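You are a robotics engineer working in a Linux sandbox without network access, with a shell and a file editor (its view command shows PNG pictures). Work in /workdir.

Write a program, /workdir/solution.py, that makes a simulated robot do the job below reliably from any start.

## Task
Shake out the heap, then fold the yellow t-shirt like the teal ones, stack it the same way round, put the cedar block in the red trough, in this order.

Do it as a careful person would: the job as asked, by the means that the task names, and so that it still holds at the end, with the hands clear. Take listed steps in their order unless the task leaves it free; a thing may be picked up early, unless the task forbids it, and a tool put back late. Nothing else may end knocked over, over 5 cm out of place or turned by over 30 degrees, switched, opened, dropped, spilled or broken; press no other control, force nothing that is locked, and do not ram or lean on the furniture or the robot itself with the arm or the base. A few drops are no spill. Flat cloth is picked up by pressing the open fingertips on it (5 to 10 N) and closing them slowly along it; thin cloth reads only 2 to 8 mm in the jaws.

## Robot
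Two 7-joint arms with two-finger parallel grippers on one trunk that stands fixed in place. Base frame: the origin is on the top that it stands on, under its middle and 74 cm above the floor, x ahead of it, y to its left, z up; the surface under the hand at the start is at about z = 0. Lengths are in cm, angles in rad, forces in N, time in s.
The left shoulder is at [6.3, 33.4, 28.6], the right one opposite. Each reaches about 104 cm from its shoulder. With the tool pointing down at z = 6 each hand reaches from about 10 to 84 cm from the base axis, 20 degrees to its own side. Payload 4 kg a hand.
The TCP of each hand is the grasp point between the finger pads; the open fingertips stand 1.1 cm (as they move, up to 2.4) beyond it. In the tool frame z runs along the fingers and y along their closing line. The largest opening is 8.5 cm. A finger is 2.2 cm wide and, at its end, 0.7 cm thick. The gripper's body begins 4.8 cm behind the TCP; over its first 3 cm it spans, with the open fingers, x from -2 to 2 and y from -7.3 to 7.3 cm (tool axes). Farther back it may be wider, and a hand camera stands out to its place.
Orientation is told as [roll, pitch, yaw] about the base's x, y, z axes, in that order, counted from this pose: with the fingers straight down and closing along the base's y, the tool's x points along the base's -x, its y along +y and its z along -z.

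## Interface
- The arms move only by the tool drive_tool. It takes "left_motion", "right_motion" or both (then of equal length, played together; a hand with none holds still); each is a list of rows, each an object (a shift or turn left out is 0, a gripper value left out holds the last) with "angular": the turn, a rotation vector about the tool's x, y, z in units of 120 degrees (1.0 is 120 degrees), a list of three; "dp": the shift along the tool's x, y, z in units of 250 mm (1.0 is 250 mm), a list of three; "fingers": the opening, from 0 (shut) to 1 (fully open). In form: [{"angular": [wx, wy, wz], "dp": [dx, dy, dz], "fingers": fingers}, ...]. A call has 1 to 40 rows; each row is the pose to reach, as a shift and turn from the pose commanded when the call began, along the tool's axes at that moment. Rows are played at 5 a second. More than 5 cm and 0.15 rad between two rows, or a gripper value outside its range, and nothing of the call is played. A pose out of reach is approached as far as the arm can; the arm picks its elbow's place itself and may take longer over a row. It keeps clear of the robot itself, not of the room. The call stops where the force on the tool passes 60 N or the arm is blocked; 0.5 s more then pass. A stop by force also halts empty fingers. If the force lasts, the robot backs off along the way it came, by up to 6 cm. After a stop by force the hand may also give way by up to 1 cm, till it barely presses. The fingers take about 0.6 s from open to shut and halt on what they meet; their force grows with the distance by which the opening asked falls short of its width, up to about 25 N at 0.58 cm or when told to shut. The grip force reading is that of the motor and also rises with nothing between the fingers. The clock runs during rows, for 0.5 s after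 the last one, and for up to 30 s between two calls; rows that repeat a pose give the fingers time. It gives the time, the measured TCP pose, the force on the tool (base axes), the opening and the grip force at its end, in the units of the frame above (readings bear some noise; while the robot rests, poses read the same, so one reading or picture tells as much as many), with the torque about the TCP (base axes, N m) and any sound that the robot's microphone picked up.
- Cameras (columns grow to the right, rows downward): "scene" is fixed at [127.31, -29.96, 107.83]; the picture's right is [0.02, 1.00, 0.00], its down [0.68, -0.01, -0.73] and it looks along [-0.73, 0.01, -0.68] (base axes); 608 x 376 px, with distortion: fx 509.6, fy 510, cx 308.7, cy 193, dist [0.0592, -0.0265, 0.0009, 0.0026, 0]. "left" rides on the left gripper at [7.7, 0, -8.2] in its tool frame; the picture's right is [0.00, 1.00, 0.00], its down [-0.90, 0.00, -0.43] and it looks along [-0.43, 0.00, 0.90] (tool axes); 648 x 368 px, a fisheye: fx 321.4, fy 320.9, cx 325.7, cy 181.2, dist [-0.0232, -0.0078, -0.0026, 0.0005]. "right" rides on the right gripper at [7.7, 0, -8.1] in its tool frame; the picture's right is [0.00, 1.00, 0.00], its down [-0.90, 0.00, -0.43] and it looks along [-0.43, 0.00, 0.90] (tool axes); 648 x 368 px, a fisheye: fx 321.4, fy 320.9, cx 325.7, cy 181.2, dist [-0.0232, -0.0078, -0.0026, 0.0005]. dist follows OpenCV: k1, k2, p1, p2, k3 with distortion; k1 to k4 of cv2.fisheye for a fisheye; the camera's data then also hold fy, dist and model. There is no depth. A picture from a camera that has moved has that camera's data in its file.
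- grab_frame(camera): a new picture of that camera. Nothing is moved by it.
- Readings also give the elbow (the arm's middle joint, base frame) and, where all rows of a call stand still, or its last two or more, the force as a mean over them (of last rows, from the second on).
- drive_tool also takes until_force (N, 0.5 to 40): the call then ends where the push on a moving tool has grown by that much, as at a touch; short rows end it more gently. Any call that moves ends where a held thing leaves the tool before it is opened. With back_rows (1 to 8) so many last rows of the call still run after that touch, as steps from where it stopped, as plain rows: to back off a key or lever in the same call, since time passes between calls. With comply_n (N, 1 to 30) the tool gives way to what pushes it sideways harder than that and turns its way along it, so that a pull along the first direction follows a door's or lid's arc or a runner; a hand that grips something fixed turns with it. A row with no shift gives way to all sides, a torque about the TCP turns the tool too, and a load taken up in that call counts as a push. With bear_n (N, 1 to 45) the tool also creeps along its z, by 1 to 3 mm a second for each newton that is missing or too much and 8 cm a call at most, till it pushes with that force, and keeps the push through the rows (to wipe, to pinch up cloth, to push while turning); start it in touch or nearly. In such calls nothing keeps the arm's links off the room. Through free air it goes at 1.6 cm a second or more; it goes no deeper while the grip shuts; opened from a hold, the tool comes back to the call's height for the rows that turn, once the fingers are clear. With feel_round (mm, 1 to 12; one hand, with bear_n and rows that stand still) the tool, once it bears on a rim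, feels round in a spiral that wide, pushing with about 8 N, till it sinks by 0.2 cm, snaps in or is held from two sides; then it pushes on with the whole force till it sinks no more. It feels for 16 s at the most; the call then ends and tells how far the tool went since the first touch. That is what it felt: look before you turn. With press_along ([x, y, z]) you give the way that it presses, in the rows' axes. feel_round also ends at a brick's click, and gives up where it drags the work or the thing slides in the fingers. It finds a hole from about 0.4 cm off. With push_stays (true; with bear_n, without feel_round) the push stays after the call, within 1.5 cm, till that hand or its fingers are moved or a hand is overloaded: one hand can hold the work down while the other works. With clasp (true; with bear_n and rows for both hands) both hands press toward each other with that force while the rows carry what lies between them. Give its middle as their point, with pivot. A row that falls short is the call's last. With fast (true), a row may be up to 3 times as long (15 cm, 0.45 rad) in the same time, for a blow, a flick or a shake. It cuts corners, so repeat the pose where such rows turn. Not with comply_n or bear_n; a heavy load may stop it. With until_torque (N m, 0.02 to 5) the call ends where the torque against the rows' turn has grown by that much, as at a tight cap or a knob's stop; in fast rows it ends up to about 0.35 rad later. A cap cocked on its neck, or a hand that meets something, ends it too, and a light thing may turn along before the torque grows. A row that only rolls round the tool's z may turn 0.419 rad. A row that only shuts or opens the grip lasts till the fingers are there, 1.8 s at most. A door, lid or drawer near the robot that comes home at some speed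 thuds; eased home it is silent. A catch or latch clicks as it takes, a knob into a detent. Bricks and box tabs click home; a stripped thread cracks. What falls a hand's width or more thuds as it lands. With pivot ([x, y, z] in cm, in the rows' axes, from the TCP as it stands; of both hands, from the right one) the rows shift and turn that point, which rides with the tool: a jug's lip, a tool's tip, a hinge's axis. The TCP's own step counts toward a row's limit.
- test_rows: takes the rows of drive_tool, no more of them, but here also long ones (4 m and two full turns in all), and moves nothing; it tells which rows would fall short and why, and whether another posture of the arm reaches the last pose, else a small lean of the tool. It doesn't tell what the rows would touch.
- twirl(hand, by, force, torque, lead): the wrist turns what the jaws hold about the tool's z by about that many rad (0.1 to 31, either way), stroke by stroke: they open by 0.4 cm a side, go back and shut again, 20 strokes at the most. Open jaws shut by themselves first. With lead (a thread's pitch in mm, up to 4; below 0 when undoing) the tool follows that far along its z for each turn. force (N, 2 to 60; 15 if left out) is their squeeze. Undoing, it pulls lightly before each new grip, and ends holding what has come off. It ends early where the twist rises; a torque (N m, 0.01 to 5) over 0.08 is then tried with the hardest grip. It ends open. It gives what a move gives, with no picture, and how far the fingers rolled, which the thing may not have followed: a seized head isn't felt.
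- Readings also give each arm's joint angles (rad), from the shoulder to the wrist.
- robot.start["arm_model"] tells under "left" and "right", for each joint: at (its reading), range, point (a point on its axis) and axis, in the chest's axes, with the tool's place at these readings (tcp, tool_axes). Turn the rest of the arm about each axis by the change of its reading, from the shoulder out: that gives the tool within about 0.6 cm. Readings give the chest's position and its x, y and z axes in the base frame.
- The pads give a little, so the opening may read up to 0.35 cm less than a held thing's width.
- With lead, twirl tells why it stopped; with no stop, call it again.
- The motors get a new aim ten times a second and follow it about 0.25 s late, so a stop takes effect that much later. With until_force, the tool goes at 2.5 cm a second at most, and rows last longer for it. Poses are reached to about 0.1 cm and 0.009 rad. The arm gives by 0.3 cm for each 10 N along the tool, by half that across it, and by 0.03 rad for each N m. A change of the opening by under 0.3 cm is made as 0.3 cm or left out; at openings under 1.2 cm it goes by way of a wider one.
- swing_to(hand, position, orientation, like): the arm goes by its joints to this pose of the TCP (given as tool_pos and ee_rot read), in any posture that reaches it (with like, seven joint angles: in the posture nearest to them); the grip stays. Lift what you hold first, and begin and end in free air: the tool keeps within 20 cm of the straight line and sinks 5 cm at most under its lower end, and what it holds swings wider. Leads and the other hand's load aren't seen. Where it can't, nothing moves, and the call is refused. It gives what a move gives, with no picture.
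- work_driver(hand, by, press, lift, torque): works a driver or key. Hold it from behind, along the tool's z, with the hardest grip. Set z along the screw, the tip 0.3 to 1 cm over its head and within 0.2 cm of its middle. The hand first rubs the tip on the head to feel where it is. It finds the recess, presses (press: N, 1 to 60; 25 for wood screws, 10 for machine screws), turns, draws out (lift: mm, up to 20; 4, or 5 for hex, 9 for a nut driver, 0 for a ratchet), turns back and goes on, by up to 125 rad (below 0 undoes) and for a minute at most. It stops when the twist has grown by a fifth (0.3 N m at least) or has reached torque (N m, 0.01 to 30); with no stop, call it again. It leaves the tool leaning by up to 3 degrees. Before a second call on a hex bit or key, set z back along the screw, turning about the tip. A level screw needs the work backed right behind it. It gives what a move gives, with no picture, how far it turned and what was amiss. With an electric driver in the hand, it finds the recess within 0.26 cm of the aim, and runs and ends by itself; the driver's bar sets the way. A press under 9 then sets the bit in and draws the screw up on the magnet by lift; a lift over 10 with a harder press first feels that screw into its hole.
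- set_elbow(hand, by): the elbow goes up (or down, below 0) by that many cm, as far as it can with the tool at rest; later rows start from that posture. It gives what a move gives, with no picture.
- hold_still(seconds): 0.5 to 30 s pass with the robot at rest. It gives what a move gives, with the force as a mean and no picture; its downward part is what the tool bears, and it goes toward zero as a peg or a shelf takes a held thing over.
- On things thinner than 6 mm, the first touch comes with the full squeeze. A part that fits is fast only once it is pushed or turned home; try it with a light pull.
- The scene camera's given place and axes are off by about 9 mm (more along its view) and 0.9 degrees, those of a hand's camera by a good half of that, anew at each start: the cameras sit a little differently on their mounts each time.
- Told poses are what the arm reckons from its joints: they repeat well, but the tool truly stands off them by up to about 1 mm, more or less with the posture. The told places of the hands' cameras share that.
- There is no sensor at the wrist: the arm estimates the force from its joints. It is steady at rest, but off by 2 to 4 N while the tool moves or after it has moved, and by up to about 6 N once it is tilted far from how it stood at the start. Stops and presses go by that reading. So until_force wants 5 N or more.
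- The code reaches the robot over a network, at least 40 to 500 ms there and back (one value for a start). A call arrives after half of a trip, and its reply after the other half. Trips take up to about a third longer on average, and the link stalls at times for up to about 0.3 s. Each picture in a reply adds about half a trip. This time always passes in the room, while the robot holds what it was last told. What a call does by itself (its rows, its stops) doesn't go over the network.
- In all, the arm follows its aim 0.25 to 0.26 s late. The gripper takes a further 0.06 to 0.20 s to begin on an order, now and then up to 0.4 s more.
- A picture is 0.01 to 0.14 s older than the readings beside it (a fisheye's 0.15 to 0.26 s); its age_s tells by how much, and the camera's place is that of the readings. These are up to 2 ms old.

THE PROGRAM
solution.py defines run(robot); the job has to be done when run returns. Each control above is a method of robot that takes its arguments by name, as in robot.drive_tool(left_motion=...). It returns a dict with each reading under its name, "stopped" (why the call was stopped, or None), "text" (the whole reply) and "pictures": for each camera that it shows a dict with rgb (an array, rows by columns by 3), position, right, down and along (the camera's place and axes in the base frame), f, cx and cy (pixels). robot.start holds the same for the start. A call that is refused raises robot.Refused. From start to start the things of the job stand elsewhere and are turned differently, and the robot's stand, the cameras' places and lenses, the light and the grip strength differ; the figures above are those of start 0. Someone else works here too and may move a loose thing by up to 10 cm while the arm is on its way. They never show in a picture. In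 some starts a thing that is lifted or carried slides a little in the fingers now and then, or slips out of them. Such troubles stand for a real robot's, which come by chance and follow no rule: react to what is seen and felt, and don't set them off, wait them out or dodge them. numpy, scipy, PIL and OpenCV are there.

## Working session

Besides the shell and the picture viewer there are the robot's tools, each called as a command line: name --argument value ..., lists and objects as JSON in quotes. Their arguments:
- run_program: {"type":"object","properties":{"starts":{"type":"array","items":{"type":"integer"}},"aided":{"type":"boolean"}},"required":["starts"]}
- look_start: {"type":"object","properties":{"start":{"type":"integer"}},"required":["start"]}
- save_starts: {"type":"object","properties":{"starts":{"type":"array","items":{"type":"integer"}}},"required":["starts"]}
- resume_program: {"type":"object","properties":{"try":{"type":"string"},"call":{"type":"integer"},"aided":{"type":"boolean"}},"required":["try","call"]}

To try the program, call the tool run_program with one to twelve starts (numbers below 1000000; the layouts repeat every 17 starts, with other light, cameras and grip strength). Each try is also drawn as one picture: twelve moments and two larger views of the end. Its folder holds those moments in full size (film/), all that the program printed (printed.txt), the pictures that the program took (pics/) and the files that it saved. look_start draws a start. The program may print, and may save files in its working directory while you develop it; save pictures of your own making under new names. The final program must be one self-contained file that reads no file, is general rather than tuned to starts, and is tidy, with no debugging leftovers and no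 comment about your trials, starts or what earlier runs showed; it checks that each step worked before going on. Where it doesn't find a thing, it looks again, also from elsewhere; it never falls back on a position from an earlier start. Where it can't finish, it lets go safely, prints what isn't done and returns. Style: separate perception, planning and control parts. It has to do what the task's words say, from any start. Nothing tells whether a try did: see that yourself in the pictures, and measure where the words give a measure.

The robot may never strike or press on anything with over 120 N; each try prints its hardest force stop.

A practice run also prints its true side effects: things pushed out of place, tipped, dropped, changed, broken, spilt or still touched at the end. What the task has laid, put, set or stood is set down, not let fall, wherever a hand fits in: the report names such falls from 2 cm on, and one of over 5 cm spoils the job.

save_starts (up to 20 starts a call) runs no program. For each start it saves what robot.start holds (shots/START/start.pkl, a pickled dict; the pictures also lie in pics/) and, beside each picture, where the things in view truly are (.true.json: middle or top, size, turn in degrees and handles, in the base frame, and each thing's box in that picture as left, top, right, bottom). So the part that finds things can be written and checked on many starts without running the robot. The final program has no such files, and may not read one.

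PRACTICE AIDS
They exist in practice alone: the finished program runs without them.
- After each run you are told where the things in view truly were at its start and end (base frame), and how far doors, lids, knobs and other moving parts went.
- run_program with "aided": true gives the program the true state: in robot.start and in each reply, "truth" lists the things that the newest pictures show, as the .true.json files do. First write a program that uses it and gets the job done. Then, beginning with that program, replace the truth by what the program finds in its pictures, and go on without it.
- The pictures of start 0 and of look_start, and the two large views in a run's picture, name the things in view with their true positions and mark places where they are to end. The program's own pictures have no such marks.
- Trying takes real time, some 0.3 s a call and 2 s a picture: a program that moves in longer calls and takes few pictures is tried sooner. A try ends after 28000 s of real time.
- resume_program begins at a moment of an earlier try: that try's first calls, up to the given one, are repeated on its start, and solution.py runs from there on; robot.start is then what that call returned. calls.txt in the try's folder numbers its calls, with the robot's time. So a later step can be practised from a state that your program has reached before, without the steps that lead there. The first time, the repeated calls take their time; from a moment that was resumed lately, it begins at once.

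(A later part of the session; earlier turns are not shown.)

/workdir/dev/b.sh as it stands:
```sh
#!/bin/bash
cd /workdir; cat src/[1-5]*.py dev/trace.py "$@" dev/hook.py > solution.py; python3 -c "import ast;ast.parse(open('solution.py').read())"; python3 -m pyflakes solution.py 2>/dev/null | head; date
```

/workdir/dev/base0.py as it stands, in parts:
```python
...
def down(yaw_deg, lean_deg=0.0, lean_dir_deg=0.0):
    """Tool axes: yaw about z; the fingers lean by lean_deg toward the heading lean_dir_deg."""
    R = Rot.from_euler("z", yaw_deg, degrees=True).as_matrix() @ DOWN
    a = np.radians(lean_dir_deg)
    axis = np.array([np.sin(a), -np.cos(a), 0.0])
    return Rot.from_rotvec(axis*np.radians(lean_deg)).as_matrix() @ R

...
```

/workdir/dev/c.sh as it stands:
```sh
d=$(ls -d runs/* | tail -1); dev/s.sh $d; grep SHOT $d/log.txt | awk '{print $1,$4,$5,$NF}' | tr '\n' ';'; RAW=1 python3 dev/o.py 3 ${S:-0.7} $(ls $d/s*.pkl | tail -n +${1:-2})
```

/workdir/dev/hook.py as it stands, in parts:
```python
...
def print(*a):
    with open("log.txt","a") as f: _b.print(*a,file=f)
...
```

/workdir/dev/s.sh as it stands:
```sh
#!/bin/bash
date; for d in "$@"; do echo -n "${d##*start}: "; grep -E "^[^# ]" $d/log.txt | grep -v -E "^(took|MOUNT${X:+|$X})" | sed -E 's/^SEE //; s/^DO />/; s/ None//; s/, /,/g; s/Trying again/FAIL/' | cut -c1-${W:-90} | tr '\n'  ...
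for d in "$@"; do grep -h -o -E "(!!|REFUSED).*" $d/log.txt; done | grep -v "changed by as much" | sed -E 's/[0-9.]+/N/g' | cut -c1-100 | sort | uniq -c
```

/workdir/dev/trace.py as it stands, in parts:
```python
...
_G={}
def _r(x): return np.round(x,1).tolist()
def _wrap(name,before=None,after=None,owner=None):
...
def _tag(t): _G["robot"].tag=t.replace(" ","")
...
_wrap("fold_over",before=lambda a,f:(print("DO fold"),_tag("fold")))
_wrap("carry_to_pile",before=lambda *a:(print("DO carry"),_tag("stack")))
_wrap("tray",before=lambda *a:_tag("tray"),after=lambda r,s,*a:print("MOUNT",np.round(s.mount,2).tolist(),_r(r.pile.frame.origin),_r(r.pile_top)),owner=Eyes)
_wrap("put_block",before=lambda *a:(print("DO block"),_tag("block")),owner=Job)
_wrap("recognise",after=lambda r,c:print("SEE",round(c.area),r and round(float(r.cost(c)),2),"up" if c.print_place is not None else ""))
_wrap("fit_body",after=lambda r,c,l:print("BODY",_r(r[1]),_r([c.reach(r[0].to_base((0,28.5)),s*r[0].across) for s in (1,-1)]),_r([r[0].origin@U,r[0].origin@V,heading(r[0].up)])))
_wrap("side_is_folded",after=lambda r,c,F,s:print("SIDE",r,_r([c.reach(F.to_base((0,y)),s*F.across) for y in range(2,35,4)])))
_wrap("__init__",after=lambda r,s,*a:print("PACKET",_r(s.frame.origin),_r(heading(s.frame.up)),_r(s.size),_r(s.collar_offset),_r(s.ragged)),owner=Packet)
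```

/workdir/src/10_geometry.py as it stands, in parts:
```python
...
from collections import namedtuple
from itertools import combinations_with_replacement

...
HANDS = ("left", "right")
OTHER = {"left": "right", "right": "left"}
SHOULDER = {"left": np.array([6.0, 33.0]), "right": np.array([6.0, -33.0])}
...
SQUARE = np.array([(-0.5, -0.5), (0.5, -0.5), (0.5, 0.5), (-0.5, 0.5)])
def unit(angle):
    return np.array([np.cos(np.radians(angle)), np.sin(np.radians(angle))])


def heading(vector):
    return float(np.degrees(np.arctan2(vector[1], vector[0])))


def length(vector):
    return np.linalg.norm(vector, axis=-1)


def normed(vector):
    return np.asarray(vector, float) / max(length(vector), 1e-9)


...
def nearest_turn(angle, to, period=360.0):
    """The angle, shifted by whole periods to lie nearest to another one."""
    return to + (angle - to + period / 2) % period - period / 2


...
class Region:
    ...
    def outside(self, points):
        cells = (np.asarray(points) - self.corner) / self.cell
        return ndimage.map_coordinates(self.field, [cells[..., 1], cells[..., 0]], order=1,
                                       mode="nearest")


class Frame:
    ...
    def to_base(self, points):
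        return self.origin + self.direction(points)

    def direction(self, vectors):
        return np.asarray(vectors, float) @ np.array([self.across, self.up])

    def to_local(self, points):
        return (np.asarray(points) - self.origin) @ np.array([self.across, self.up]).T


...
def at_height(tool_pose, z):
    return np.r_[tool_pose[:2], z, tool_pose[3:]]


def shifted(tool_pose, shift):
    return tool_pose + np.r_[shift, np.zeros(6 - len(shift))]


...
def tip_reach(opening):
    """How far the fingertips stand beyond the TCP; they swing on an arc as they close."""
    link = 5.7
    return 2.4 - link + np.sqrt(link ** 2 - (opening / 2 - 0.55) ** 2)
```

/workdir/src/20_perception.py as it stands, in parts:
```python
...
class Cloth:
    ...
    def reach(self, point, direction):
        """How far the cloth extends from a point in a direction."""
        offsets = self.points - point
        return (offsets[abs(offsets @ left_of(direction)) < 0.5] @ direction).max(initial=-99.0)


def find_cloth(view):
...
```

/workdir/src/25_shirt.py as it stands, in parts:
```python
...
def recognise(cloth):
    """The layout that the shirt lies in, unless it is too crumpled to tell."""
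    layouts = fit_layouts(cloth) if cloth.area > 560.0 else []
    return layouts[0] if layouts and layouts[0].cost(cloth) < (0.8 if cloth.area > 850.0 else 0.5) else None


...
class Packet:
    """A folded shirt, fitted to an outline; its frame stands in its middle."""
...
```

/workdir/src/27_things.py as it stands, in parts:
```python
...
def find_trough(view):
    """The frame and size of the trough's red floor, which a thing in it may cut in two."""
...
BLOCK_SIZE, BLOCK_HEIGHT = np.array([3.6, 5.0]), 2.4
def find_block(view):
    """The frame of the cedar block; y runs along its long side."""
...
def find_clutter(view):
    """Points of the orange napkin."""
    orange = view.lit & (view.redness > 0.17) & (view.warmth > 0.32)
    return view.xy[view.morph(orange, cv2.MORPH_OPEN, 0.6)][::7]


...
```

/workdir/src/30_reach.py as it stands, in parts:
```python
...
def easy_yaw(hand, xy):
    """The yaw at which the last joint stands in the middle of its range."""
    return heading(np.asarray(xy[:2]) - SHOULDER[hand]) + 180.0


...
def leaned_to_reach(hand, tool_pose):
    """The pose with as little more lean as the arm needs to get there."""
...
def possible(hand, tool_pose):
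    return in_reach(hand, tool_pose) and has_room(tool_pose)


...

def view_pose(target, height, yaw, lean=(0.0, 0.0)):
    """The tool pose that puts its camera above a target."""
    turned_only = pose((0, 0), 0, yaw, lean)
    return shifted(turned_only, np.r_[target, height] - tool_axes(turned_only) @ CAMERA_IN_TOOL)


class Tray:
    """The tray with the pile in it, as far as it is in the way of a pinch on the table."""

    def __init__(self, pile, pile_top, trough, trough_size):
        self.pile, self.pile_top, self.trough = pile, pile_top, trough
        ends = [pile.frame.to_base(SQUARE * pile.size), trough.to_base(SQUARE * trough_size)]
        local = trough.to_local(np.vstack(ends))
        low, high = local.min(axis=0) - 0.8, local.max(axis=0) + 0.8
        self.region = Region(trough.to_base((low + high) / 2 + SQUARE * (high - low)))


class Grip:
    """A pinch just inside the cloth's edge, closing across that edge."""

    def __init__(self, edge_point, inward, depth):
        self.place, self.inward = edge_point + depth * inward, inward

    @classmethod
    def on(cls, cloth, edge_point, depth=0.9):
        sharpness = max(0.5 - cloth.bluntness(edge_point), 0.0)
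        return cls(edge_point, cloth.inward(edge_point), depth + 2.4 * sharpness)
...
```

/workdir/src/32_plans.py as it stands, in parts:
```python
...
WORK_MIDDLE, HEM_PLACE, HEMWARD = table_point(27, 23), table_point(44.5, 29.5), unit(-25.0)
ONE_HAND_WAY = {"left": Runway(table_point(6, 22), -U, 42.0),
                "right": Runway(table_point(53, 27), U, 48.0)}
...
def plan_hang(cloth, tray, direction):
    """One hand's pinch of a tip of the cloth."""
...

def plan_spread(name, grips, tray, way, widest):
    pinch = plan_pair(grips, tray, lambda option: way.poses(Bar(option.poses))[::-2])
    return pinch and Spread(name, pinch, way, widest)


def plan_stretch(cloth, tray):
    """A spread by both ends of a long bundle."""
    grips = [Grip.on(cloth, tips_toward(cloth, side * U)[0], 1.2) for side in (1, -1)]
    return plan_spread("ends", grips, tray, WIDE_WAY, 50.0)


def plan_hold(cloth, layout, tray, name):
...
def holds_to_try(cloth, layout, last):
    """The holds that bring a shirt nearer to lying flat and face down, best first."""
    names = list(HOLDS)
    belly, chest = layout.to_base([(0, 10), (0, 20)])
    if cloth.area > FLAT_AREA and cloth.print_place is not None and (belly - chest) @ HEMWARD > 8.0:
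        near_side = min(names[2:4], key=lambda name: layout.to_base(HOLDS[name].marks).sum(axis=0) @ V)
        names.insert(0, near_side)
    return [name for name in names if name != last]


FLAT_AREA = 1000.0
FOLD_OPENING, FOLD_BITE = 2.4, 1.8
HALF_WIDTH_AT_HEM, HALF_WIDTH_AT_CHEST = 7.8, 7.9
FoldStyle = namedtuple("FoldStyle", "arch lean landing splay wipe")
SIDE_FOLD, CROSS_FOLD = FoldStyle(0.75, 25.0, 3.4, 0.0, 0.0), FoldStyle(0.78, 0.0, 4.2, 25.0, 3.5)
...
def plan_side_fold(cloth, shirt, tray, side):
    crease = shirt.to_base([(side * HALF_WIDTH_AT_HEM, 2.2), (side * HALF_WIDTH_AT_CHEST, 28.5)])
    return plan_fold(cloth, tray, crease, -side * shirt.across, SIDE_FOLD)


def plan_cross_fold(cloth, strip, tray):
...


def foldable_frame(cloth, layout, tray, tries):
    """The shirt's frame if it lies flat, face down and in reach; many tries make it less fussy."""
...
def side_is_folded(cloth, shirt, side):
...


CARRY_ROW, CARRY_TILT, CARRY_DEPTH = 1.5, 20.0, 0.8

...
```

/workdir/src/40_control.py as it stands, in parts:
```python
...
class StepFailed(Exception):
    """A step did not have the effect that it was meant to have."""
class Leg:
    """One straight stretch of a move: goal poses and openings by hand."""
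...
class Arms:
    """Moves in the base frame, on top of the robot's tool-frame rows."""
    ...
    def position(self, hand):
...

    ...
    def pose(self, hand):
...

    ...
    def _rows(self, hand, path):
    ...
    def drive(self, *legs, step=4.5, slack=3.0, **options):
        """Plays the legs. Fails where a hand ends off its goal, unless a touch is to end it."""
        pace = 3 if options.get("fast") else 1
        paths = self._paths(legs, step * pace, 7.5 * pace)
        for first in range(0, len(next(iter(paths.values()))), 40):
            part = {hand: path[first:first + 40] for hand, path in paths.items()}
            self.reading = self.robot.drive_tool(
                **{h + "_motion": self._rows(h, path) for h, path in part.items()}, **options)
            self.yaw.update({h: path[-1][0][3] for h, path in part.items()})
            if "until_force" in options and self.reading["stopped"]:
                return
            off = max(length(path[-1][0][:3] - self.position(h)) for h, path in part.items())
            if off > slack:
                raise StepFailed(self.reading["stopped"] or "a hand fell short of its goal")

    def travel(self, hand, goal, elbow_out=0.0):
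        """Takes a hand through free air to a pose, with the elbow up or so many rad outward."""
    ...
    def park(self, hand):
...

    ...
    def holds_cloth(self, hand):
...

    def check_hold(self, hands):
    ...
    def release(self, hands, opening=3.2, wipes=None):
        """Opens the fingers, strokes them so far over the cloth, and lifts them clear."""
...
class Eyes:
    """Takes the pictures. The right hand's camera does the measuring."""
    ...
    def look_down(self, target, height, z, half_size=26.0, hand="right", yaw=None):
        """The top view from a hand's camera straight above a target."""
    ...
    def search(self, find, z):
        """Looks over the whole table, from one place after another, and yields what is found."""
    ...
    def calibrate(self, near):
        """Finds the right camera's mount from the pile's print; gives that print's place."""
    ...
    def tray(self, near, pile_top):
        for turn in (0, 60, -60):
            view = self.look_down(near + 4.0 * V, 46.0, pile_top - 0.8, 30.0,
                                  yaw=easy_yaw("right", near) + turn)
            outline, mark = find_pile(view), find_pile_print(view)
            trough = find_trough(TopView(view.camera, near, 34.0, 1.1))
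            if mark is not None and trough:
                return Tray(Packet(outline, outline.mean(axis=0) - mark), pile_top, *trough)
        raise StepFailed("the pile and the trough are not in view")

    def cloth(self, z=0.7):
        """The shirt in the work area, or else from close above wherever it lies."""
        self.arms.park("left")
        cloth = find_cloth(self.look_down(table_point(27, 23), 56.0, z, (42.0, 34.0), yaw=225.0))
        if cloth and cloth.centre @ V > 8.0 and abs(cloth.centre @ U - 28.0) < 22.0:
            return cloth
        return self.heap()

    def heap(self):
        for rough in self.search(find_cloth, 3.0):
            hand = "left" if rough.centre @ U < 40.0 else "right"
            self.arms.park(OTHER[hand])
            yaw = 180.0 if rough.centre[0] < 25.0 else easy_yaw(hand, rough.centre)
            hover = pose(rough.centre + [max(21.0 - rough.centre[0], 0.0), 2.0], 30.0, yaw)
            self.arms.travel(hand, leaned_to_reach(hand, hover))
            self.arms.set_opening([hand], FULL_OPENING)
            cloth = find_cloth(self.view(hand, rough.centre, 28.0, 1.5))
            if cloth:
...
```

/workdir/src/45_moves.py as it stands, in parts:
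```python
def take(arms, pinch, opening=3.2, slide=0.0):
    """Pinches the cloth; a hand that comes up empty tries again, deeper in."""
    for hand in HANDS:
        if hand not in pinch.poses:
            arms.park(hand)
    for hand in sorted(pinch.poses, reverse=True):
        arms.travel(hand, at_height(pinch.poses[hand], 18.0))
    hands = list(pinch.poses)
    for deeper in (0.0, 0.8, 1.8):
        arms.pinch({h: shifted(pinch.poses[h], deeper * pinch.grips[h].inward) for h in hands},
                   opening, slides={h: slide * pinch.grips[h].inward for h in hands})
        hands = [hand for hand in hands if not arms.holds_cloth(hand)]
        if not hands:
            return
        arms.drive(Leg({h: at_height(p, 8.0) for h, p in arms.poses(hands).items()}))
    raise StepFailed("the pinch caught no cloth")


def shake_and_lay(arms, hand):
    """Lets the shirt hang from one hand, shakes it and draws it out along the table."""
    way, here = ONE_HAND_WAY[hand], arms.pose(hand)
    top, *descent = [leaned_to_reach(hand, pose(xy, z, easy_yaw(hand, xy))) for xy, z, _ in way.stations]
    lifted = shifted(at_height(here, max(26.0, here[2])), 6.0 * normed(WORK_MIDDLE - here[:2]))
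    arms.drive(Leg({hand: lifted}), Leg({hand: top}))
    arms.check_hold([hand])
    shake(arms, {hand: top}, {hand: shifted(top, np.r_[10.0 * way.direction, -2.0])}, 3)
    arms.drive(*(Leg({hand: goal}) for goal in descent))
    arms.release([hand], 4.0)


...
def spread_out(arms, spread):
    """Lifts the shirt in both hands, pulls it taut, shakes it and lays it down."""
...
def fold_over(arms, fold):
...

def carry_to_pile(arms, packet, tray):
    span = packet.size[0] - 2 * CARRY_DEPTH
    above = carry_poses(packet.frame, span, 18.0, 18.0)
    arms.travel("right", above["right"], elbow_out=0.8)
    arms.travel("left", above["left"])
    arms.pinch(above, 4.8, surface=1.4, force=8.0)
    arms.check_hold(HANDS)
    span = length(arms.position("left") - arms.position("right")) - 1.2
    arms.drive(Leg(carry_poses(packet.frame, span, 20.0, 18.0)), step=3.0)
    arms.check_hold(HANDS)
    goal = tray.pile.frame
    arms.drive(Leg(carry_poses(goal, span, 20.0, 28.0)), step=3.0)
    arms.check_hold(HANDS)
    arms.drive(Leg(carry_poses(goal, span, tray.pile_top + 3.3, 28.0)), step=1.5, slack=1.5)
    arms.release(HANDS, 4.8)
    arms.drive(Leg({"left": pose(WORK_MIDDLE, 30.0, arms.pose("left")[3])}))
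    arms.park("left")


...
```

View /workdir/dev/m0.png

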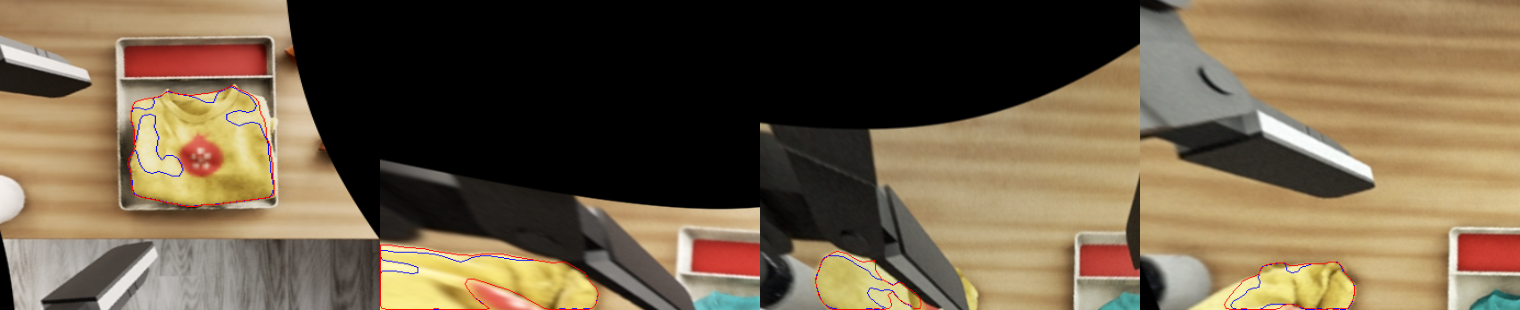

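```bash
cd /workdir; python3 - <<'E'
import sys; sys.path.insert(0,'dev'); from sub import sub
s=open('src/32_plans.py').read()
s=s[:s.index('CARRY_ROW, CARRY_TILT')]+'''def untidiness(cloth, packet, pile):
    """By how many cm a folded shirt's worst feature exceeds what still counts as neat."""
    if cloth.print_place is None:
        return np.inf
    print_off = packet.frame.to_local(cloth.print_place) - (0.0, packet.size[1] / 2 - PRINT_BELOW_COLLAR)
    sticking_out = (abs(packet.frame.to_local(cloth.edge)) - packet.size / 2).max()
    return max(*(abs(packet.size - pile.size - LOOSE_FOLD) - (1.4, 1.6)), *(abs(print_off) - (1.4, 1.5)),
               sticking_out - 1.1, packet.ragged - 1.7)


def misplacement(packet, pile):
    """By how many cm a stacked shirt's worst corner exceeds what still counts as flush."""
    corners = pile.frame.to_local(packet.frame.to_base(SQUARE * packet.size))
    return abs(corners - SQUARE * (pile.size + LOOSE_FOLD)).max() - 1.8


class Carry:
    """Both hands take a packet by its sides, near the collar, and lay it crease first."""

    ROW, DEPTH, TILT = 3.0, 0.8, 20.0
    LANDING = ((-7.0, 17.0), (-7.0, 15.0), (-2.4, 10.3), (-0.6, 6.5), (-0.6, 3.9))

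    def __init__(self, packet, tray):
        self.frame, self.span, self.tray = packet.frame, packet.size[0] - 2 * self.DEPTH, tray

    def _poses(self, frame, ahead, z, back_lean):
        return {hand: leaned_to_reach(hand, pose(
            frame.to_base((-side * self.span / 2, self.ROW + ahead)), z, heading(frame.up) + 180.0,
            frame.direction((side * self.TILT, -back_lean)))) for hand, side in zip(HANDS, (1, -1))}

    def above_packet(self):
        return self._poses(self.frame, 0.0, 21.0, 22.0)

    def landing(self):
        return [self._poses(self.tray.pile.frame, ahead, self.tray.pile_top + z, 26.0)
                for ahead, z in self.LANDING]


def plan_pats(packet, tray):
    """Poses and openings at which the fingertips pat the stacked shirt flat."""
    frame = packet.frame
    return [(pose(frame.to_base((0.0, y)), tray.pile_top + 1.3 + tip_reach(opening),
                  heading(frame.up) + 180.0), opening)
            for y, opening in ((3.5, 8.5), (0.5, 2.0), (-2.0, 8.5), (-4.0, 2.0), (-6.5, 8.5))]


def plan_block_grasp(block, clutter, tray):
    """The pose and the width at which the fingers have most room round the block."""
    options = []
    for width, closing, bonus in zip(BLOCK_SIZE, (block.across, block.up), (0.0, 0.3)):
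        fingers = block.origin + np.outer([-1, 1], closing) * (width / 2 + 1.6)
        room = min(tray.wall_distance(fingers).min(), 3.0,
                   length(fingers[:, None] - clutter).min(initial=9.0))
        away = heading(block.origin - tray.pile.frame.origin) + 180.0
        yaw = nearest_turn(nearest_turn(heading(closing) + 90.0, away, 180.0), easy_yaw("right", block.origin))
        grasp = pose(block.origin, 0.5 + tip_reach(width), yaw)
        options.append((room + bonus + 9.0 * possible("right", grasp), grasp, width))
    return max(options, key=lambda option: option[0])[1:]


def plan_block_way(grasp, tray):
    """A low way from the grasp, round the stack and along the trough to above its middle."""
    trough, height = tray.trough, grasp[2] + 4.0
    entry = trough.to_base((0.0, np.clip(trough.to_local(grasp[:2])[1], -15.0, 15.0)))
    return [at_height(grasp, height), pose(entry, height, tray.trough_yaw()),
            pose(trough.origin, height - 0.5, tray.trough_yaw())]


def lies_in_trough(block, tray):
    corners = tray.trough.to_local(block.to_base(SQUARE * BLOCK_SIZE))
    return bool((abs(corners) < tray.trough_size / 2 + 0.7).all())


'''
open('src/32_plans.py','w').write(s)
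sub('src/32_plans.py','''HALF_WIDTH_AT_HEM, HALF_WIDTH_AT_CHEST = 7.8, 7.9
''','''HALF_WIDTH_AT_HEM, HALF_WIDTH_AT_CHEST = 7.7, 7.7
LOOSE_FOLD = np.array([1.2, 1.0])  # a fresh fold's outline is so much larger than the pressed pile's
PRINT_BELOW_COLLAR = 11.6
''')
sub('src/32_plans.py','''def plan_spread(name''','''def plan_lift_from_tray(cloth, tray):
    """A pinch of cloth that lies on the pile or in the trough, clear of the tray's walls."""
    places = [(tray.pile.frame.to_base((x, y)), tray.pile_top + 1.4) for x in (-5, 0, 5) for y in (-7, 0, 7)]
    places += [(tray.trough.to_base((0, y)), 2.0) for y in (-7, 0, 7)]
    place, surface = min(places, key=lambda item: cloth.region.outside([item[0]])[0])
    return pose(place, 24.0, tray.trough_yaw()), surface


def plan_spread(name''')
sub('src/30_reach.py','''    """The tray with the pile in it, as far as it is in the way of a pinch on the table."""

    def __init__(self, pile, pile_top, trough, trough_size):
        self.pile, self.pile_top, self.trough = pile, pile_top, trough
''','''    """The tray with the pile in one part and the trough as the other."""

    def __init__(self, pile, pile_top, trough, trough_size):
        self.pile, self.pile_top, self.trough, self.trough_size = pile, pile_top, trough, trough_size
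''')
sub('src/30_reach.py','''SQUARE * (high - low)))
''','''SQUARE * (high - low)))

    def wall_distance(self, points):
        """The room round points on the table or in the trough; below 0 elsewhere in the tray."""
        in_trough = (self.trough_size / 2 - abs(self.trough.to_local(points))).min(axis=-1)
        return np.maximum(self.region.outside(points), in_trough)

    def trough_yaw(self):
        """The yaw at which the fingers close along the trough, the camera away from the pile."""
        away = heading(self.trough.origin - self.pile.frame.origin) + 180.0
        return nearest_turn(heading(self.trough.up) + 90.0, away, 180.0)
''')
sub('src/30_reach.py','''def view_pose(''','''def elbow_swing(hand, poses):
    """How many rad a hand's elbow goes outward to leave room for the other hand."""
    if OTHER[hand] not in poses:
        return 0.0
    arm = np.linspace(SHOULDER[hand], poses[hand][:2], 10)[:7]
    return 0.8 if length(arm - poses[OTHER[hand]][:2]).min() < 20.0 else 0.0


def view_pose(''')
sub('src/40_control.py','''            self.reading = self.robot.drive_tool(
                **{h + "_motion": self._rows(h, path) for h, path in part.items()}, **options)
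''','''            try:
                self.reading = self.robot.drive_tool(
                    **{h + "_motion": self._rows(h, path) for h, path in part.items()}, **options)
            except self.robot.Refused as refusal:
                raise StepFailed(f"a move was refused: {refusal}") from None
''')
sub('src/40_control.py','''        raise StepFailed("the pile and the trough are not in view")
''','''        raise StepFailed("the pile and the trough are not in view")

    def trough(self, tray):
        """The tray, with its trough measured anew from straight above if all of it shows."""
        found = find_trough(self.look_down(tray.trough.origin, 34.0, 0.5, 20.0, yaw=tray.trough_yaw()))
        return Tray(tray.pile, tray.pile_top, *found) if found else tray

    def block(self, last_seen):
        """The block from close above, and the clutter round it."""
        searched = (rough.origin for rough in self.search(find_block, BLOCK_HEIGHT / 2))
        for place in chain(last_seen, searched):
            for turn in (0, 70, -70):
                view = self.look_down(place, 30.0, BLOCK_HEIGHT, 18.0, yaw=easy_yaw("right", place) + turn)
                block = find_block(view)
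                if block and length(block.origin - place) < 4.0:
                    return block, find_clutter(view)
                place = block.origin if block else place
        raise StepFailed("the cedar block is not in view")
''')
sub('src/10_geometry.py','import combinations_with_replacement','import chain, combinations_with_replacement')
sub('src/45_moves.py','''at_height(pinch.poses[hand], 18.0))''','''at_height(pinch.poses[hand], 18.0), elbow_swing(hand, pinch.poses))''')
sub('src/45_moves.py','''def shake_and_lay(''','''def take_from_tray(arms, above, surface):
    arms.park("left")
    arms.travel("right", above)
    arms.pinch({"right": above}, 4.8, surface=surface)
    arms.drive(Leg({"right": at_height(above, 40.0)}))
    arms.check_hold(["right"])


def shake_and_lay(''')
s=open('src/45_moves.py').read()
s=s[:s.index('def carry_to_pile')]+'''def take_packet(arms, carry):
    """Pinches both sides of the packet; tells whether the fingers hold its layers."""
    above = carry.above_packet()
    arms.travel("right", above["right"], elbow_out=0.8)
    arms.travel("left", above["left"])
    arms.pinch(above, 4.8, surface=1.4, force=8.0)
    if min(arms.opening(hand) for hand in HANDS) < 0.3:
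        arms.release(HANDS, 4.8)
        return False
    carry.span = length(arms.position("left") - arms.position("right")) - 0.8
    return True


def lay_on_pile(arms, carry):
    above_pile, *descent = carry.landing()
    for poses in (carry.above_packet(), above_pile):
        arms.drive(Leg(poses), step=3.0)
        arms.check_hold(HANDS)
    arms.drive(*(Leg(poses) for poses in descent), step=1.5, slack=1.5)
    arms.release(HANDS, 4.8)
    arms.drive(Leg({"left": pose(WORK_MIDDLE, 30.0, arms.pose("left")[3])}))
    arms.park("left")


def pat(arms, pats):
    arms.travel("right", at_height(pats[0][0], 16.0))
    arms.drive(*(Leg({"right": shifted(goal, (0.0, 0.0, lift))}, {"right": opening})
                 for goal, opening in pats for lift in (5.0, 0.0, 5.0)), step=1.7)


def let_go(arms):
    """After a failed step: lays down what the hands still hold and lifts them clear."""
    holding = [h for h in HANDS if arms.holds_cloth(h) and arms.position(h)[2] > 6.0]
    for hand in HANDS:
        if hand not in holding[-1:]:
            arms.release([hand], max(arms.opening(hand), 4.0))
    for hand in holding[-1:]:
        arms.park(OTHER[hand])
        shake_and_lay(arms, hand)


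def move_block(arms, grasp, width, way):
    """From just above the block: grips it, carries it along a way and sets it down."""
    def check_grip():
        if abs(arms.opening("right") - width) > 0.7:
            raise StepFailed("the block is not in the fingers")

    try:
        arms.drive(Leg({"right": grasp}), until_force=10, step=1.0)
        if arms.position("right")[2] > grasp[2] + 0.8:
            raise StepFailed("the fingers met something beside the block")
        arms.drive(Leg(openings={"right": 0.0}))
        check_grip()
        arms.drive(*(Leg({"right": goal}) for goal in way), step=2.5)
        check_grip()
    finally:
        here = arms.pose("right")
        if here[2] > grasp[2] + 3.0 and arms.opening("right") > 1.5:
            arms.drive(Leg({"right": at_height(here, grasp[2])}), until_force=8, step=0.5)
        arms.release(["right"], width + 2.4)


'''
open('src/45_moves.py','w').write(s)
E
cat > src/50_task.py <<'E'
# ======================================================================================
# The job
# ======================================================================================

class Job:
    """The steps of the task; each looks at its result before the next one begins."""

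    def __init__(self, robot):
        self.arms = Arms(robot)
        self.eyes, self.tray = Eyes(self.arms), None
        self.moves_left = 70

    def study_tray(self):
        for outline in self.eyes.search(find_pile, 4.0):
            landmark = self.eyes.calibrate(outline.mean(axis=0))
            if landmark is not None:
                self.tray = self.eyes.tray(landmark[:2], landmark[2])
                return
        raise StepFailed("the teal pile is not in view")

    def recover(self, failure):
        print("A step failed:", failure)
        for _ in range(2):
            with suppress(StepFailed):
                return let_go(self.arms)
        self.arms.release(HANDS, 4.0)

    def hang(self, cloth, direction):
        """Shakes the shirt out by a tip; gives the direction in which its lowest tip now lies."""
        pinch, hand = plan_hang(cloth, self.tray, direction), "right"
        if pinch:
            hand, = pinch.poses
            take(self.arms, pinch, 3.4)
        elif self.tray.region.outside([cloth.centre])[0] < 3.0:
            take_from_tray(self.arms, *plan_lift_from_tray(cloth, self.tray))
        else:
            raise StepFailed("no edge of the shirt is in reach")
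        shake_and_lay(self.arms, hand)
        return -ONE_HAND_WAY[hand].direction

    def lay_flat(self, cloth):
        """Shakes and spreads the shirt till it lies flat, face down, where it can be folded."""
        last, tail, hangs, spreads = None, None, 0, 0
        while self.moves_left > 0:
            self.moves_left -= 1
            cloth = cloth or self.eyes.cloth()
            layout, spread = recognise(cloth), None
            shirt = layout and foldable_frame(cloth, layout, self.tray, spreads)
            if shirt:
                return cloth, shirt
            if layout and spreads < (9 if cloth.area > FLAT_AREA else 4):
                plans = (plan_hold(cloth, layout, self.tray, name)
                         for name in holds_to_try(cloth, layout, last))
                spread = next(filter(None, plans), None)
            if not spread and hangs >= (2 if np.ptp(cloth.edge @ U) > 41.0 else 3):
                spread = plan_stretch(cloth, self.tray)
            try:
                if spread:
                    last, tail, hangs, spreads = spread.name, -spread.way.direction, 0, spreads + 1
                    spread_out(self.arms, spread)
                else:
                    last, hangs, spreads = None, hangs + 1, 0
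                    tail = self.hang(cloth, 0.3 * normed(WORK_MIDDLE - cloth.centre) if tail is None else tail)
            except StepFailed as failure:
                self.recover(failure)
                tail, hangs = unit(137.0 * self.moves_left), 0
            cloth = None
        raise StepFailed("the shirt does not come to lie flat")

    def fold(self, cloth, shirt):
        """Folds both sides in and the collar end over the hem."""
        for side in (1, -1):
            fold_over(self.arms, plan_side_fold(cloth, shirt, self.tray, side))
            cloth = self.eyes.cloth()
            if not side_is_folded(cloth, shirt, side):
                raise StepFailed("a side fold is crooked")
        fold_over(self.arms, plan_cross_fold(cloth, Packet(cloth.edge, shirt.up).frame, self.tray))

    def stack(self, collar, allowance):
        """Lays the folded shirt on the pile, provided that it is neat."""
        self.tray = self.eyes.tray(self.tray.pile.frame.origin, self.tray.pile_top)
        for _ in range(3):
            cloth = self.eyes.cloth(1.5)
            packet = Packet(cloth.edge, collar)
            if untidiness(cloth, packet, self.tray.pile) > allowance:
                raise StepFailed("the fold is not neat")
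            carry = Carry(packet, self.tray)
            if take_packet(self.arms, carry):
                return lay_on_pile(self.arms, carry)
        raise StepFailed("the pinch does not catch the folded shirt")

    def check_stack(self, allowance):
        pile = self.tray.pile
        for turn in (0, 70):
            cloth = find_cloth(self.eyes.look_down(pile.frame.origin, 42.0, self.tray.pile_top + 1.2,
                                                   yaw=easy_yaw("right", pile.frame.origin) + turn))
            packet = cloth and Packet(cloth.edge, pile.frame.up)
            if packet and max(untidiness(cloth, packet, pile), misplacement(packet, pile)) <= allowance:
                return packet
        raise StepFailed("the shirt does not lie neatly on the pile")

    def tidy_shirt(self):
        """Shakes out, folds and stacks the shirt; begins anew where the result is not neat."""
        self.study_tray()
        heap = self.eyes.heap()
        for allowance in (0.0, 0.0, 0.1, 0.2, 0.4, 0.6):
            (cloth, shirt), heap = self.lay_flat(heap), None
            try:
                self.fold(cloth, shirt)
                self.stack(-shirt.up, allowance)
                pat(self.arms, plan_pats(self.check_stack(allowance + 1.0), self.tray))
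                self.check_stack(allowance)
                return
            except StepFailed as failure:
                self.recover(failure)
        raise StepFailed("no fold came out neat")

    def fetch_block(self, block, clutter):
        grasp, width = plan_block_grasp(block, clutter, self.tray)
        self.arms.travel("right", at_height(grasp, 15.0))
        self.arms.drive(Leg({"right": at_height(grasp, 6.5)}, {"right": width + 2.4}, rows=3))
        move_block(self.arms, grasp, width, plan_block_way(grasp, self.tray))

    def put_block(self):
        self.tray, last_seen = self.eyes.trough(self.tray), []
        for tries_left in range(8, -1, -1):
            block, clutter = self.eyes.block(last_seen)
            if lies_in_trough(block, self.tray):
                return
            if not tries_left:
                raise StepFailed("the block does not get into the trough")
            try:
                self.fetch_block(block, clutter)
            except StepFailed as failure:
                print("A step failed:", failure)
            last_seen = [self.arms.position("right")[:2]]

    def withdraw(self):
        for hand in HANDS:
            with suppress(StepFailed):
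                self.arms.park(hand)


def run(robot):
    job = Job(robot)
    to_do = [(job.tidy_shirt, "shaking out, folding and stacking the yellow t-shirt"),
             (job.put_block, "putting the cedar block in the red trough")]
    try:
        while to_do:
            to_do[0][0]()
            del to_do[0]
    except StepFailed as failure:
        with suppress(StepFailed):
            job.recover(failure)
        print("Not done:", "; ".join(name for _, name in to_do))
    job.withdraw()
E
python3 - <<'E'
import sys; sys.path.insert(0,'/workdir/dev'); from sub import sub
sub('src/10_geometry.py','from itertools','from contextlib import suppress\nfrom itertools')
sub('src/32_plans.py','if name != last]','if name != last or "side" in name]')
sub('dev/trace.py','''_wrap("carry_to_pile",before=lambda *a:(print("DO carry"),_tag("stack")))''','''_wrap("take_packet",after=lambda r,a,c:(print("DO carry",[a.opening(h) for h in HANDS]),_tag("stack")))
_wrap("pat",before=lambda *a:(print("DO pat"),_tag("patted")))
_wrap("untidiness",after=lambda r,c,p,pile:print("NEAT",_r(r),_r(p.size),"out",_r((abs(p.frame.to_local(c.edge))-p.size/2).max()),"rag",_r(p.ragged),"pr",c.print_place is not None and _r(p.frame.to_local(c.print_place)-(0,p.size[1]/2-11.6)),"z",_G["robot"].truth and _G["robot"].truth["top_z"]))
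_wrap("misplacement",after=lambda r,p,pile:print("PLACE",_r(r),_r(pile.frame.to_local(p.frame.origin)),_r(heading(p.frame.up)-heading(pile.frame.up))))
_wrap("fetch_block",before=lambda *a:print("DO fetch"),owner=Job)''')
sub('dev/trace.py','''_r(r.pile_top)),owner=Eyes)''','''_r(r.pile_top),_tag("packet") or ""),owner=Eyes)''')
sub('dev/s.sh','took|MOUNT','took|MOUNT|PACKET')
sub('dev/s.sh','Trying again','A step failed')
sub('dev/trace.py','_r([c.reach(F.to_base((0,y)),s*F.across) for y in range(2,35,4)])','_r([c.reach(F.to_base((0,y)),s*F.across) for y in (2,18,30)])')
sub('dev/trace.py',',_r([r[0].origin@U,r[0].origin@V,heading(r[0].up)])','')
E
dev/b.sh
```

```text
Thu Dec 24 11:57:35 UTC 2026
```

```bash
cd /workdir; python3 - <<'E'
import sys; sys.path.insert(0,'/workdir/dev'); from sub import sub
sub('src/45_moves.py','''        if abs(arms.opening("right") - width) > 0.7:''','''        if not BLOCK_HEIGHT - 0.4 < arms.opening("right") < width + 0.7:''')
sub('src/50_task.py','''rows=3))
        move_block''','''rows=3))
        again = find_block(self.eyes.view("right", block.origin, 14.0, 0.75 * BLOCK_HEIGHT))
        if again and length(again.origin - block.origin) > 1.5:
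            raise StepFailed("the block has been moved")
        move_block''')
E
dev/b.sh
```

```text
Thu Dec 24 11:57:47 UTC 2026
```

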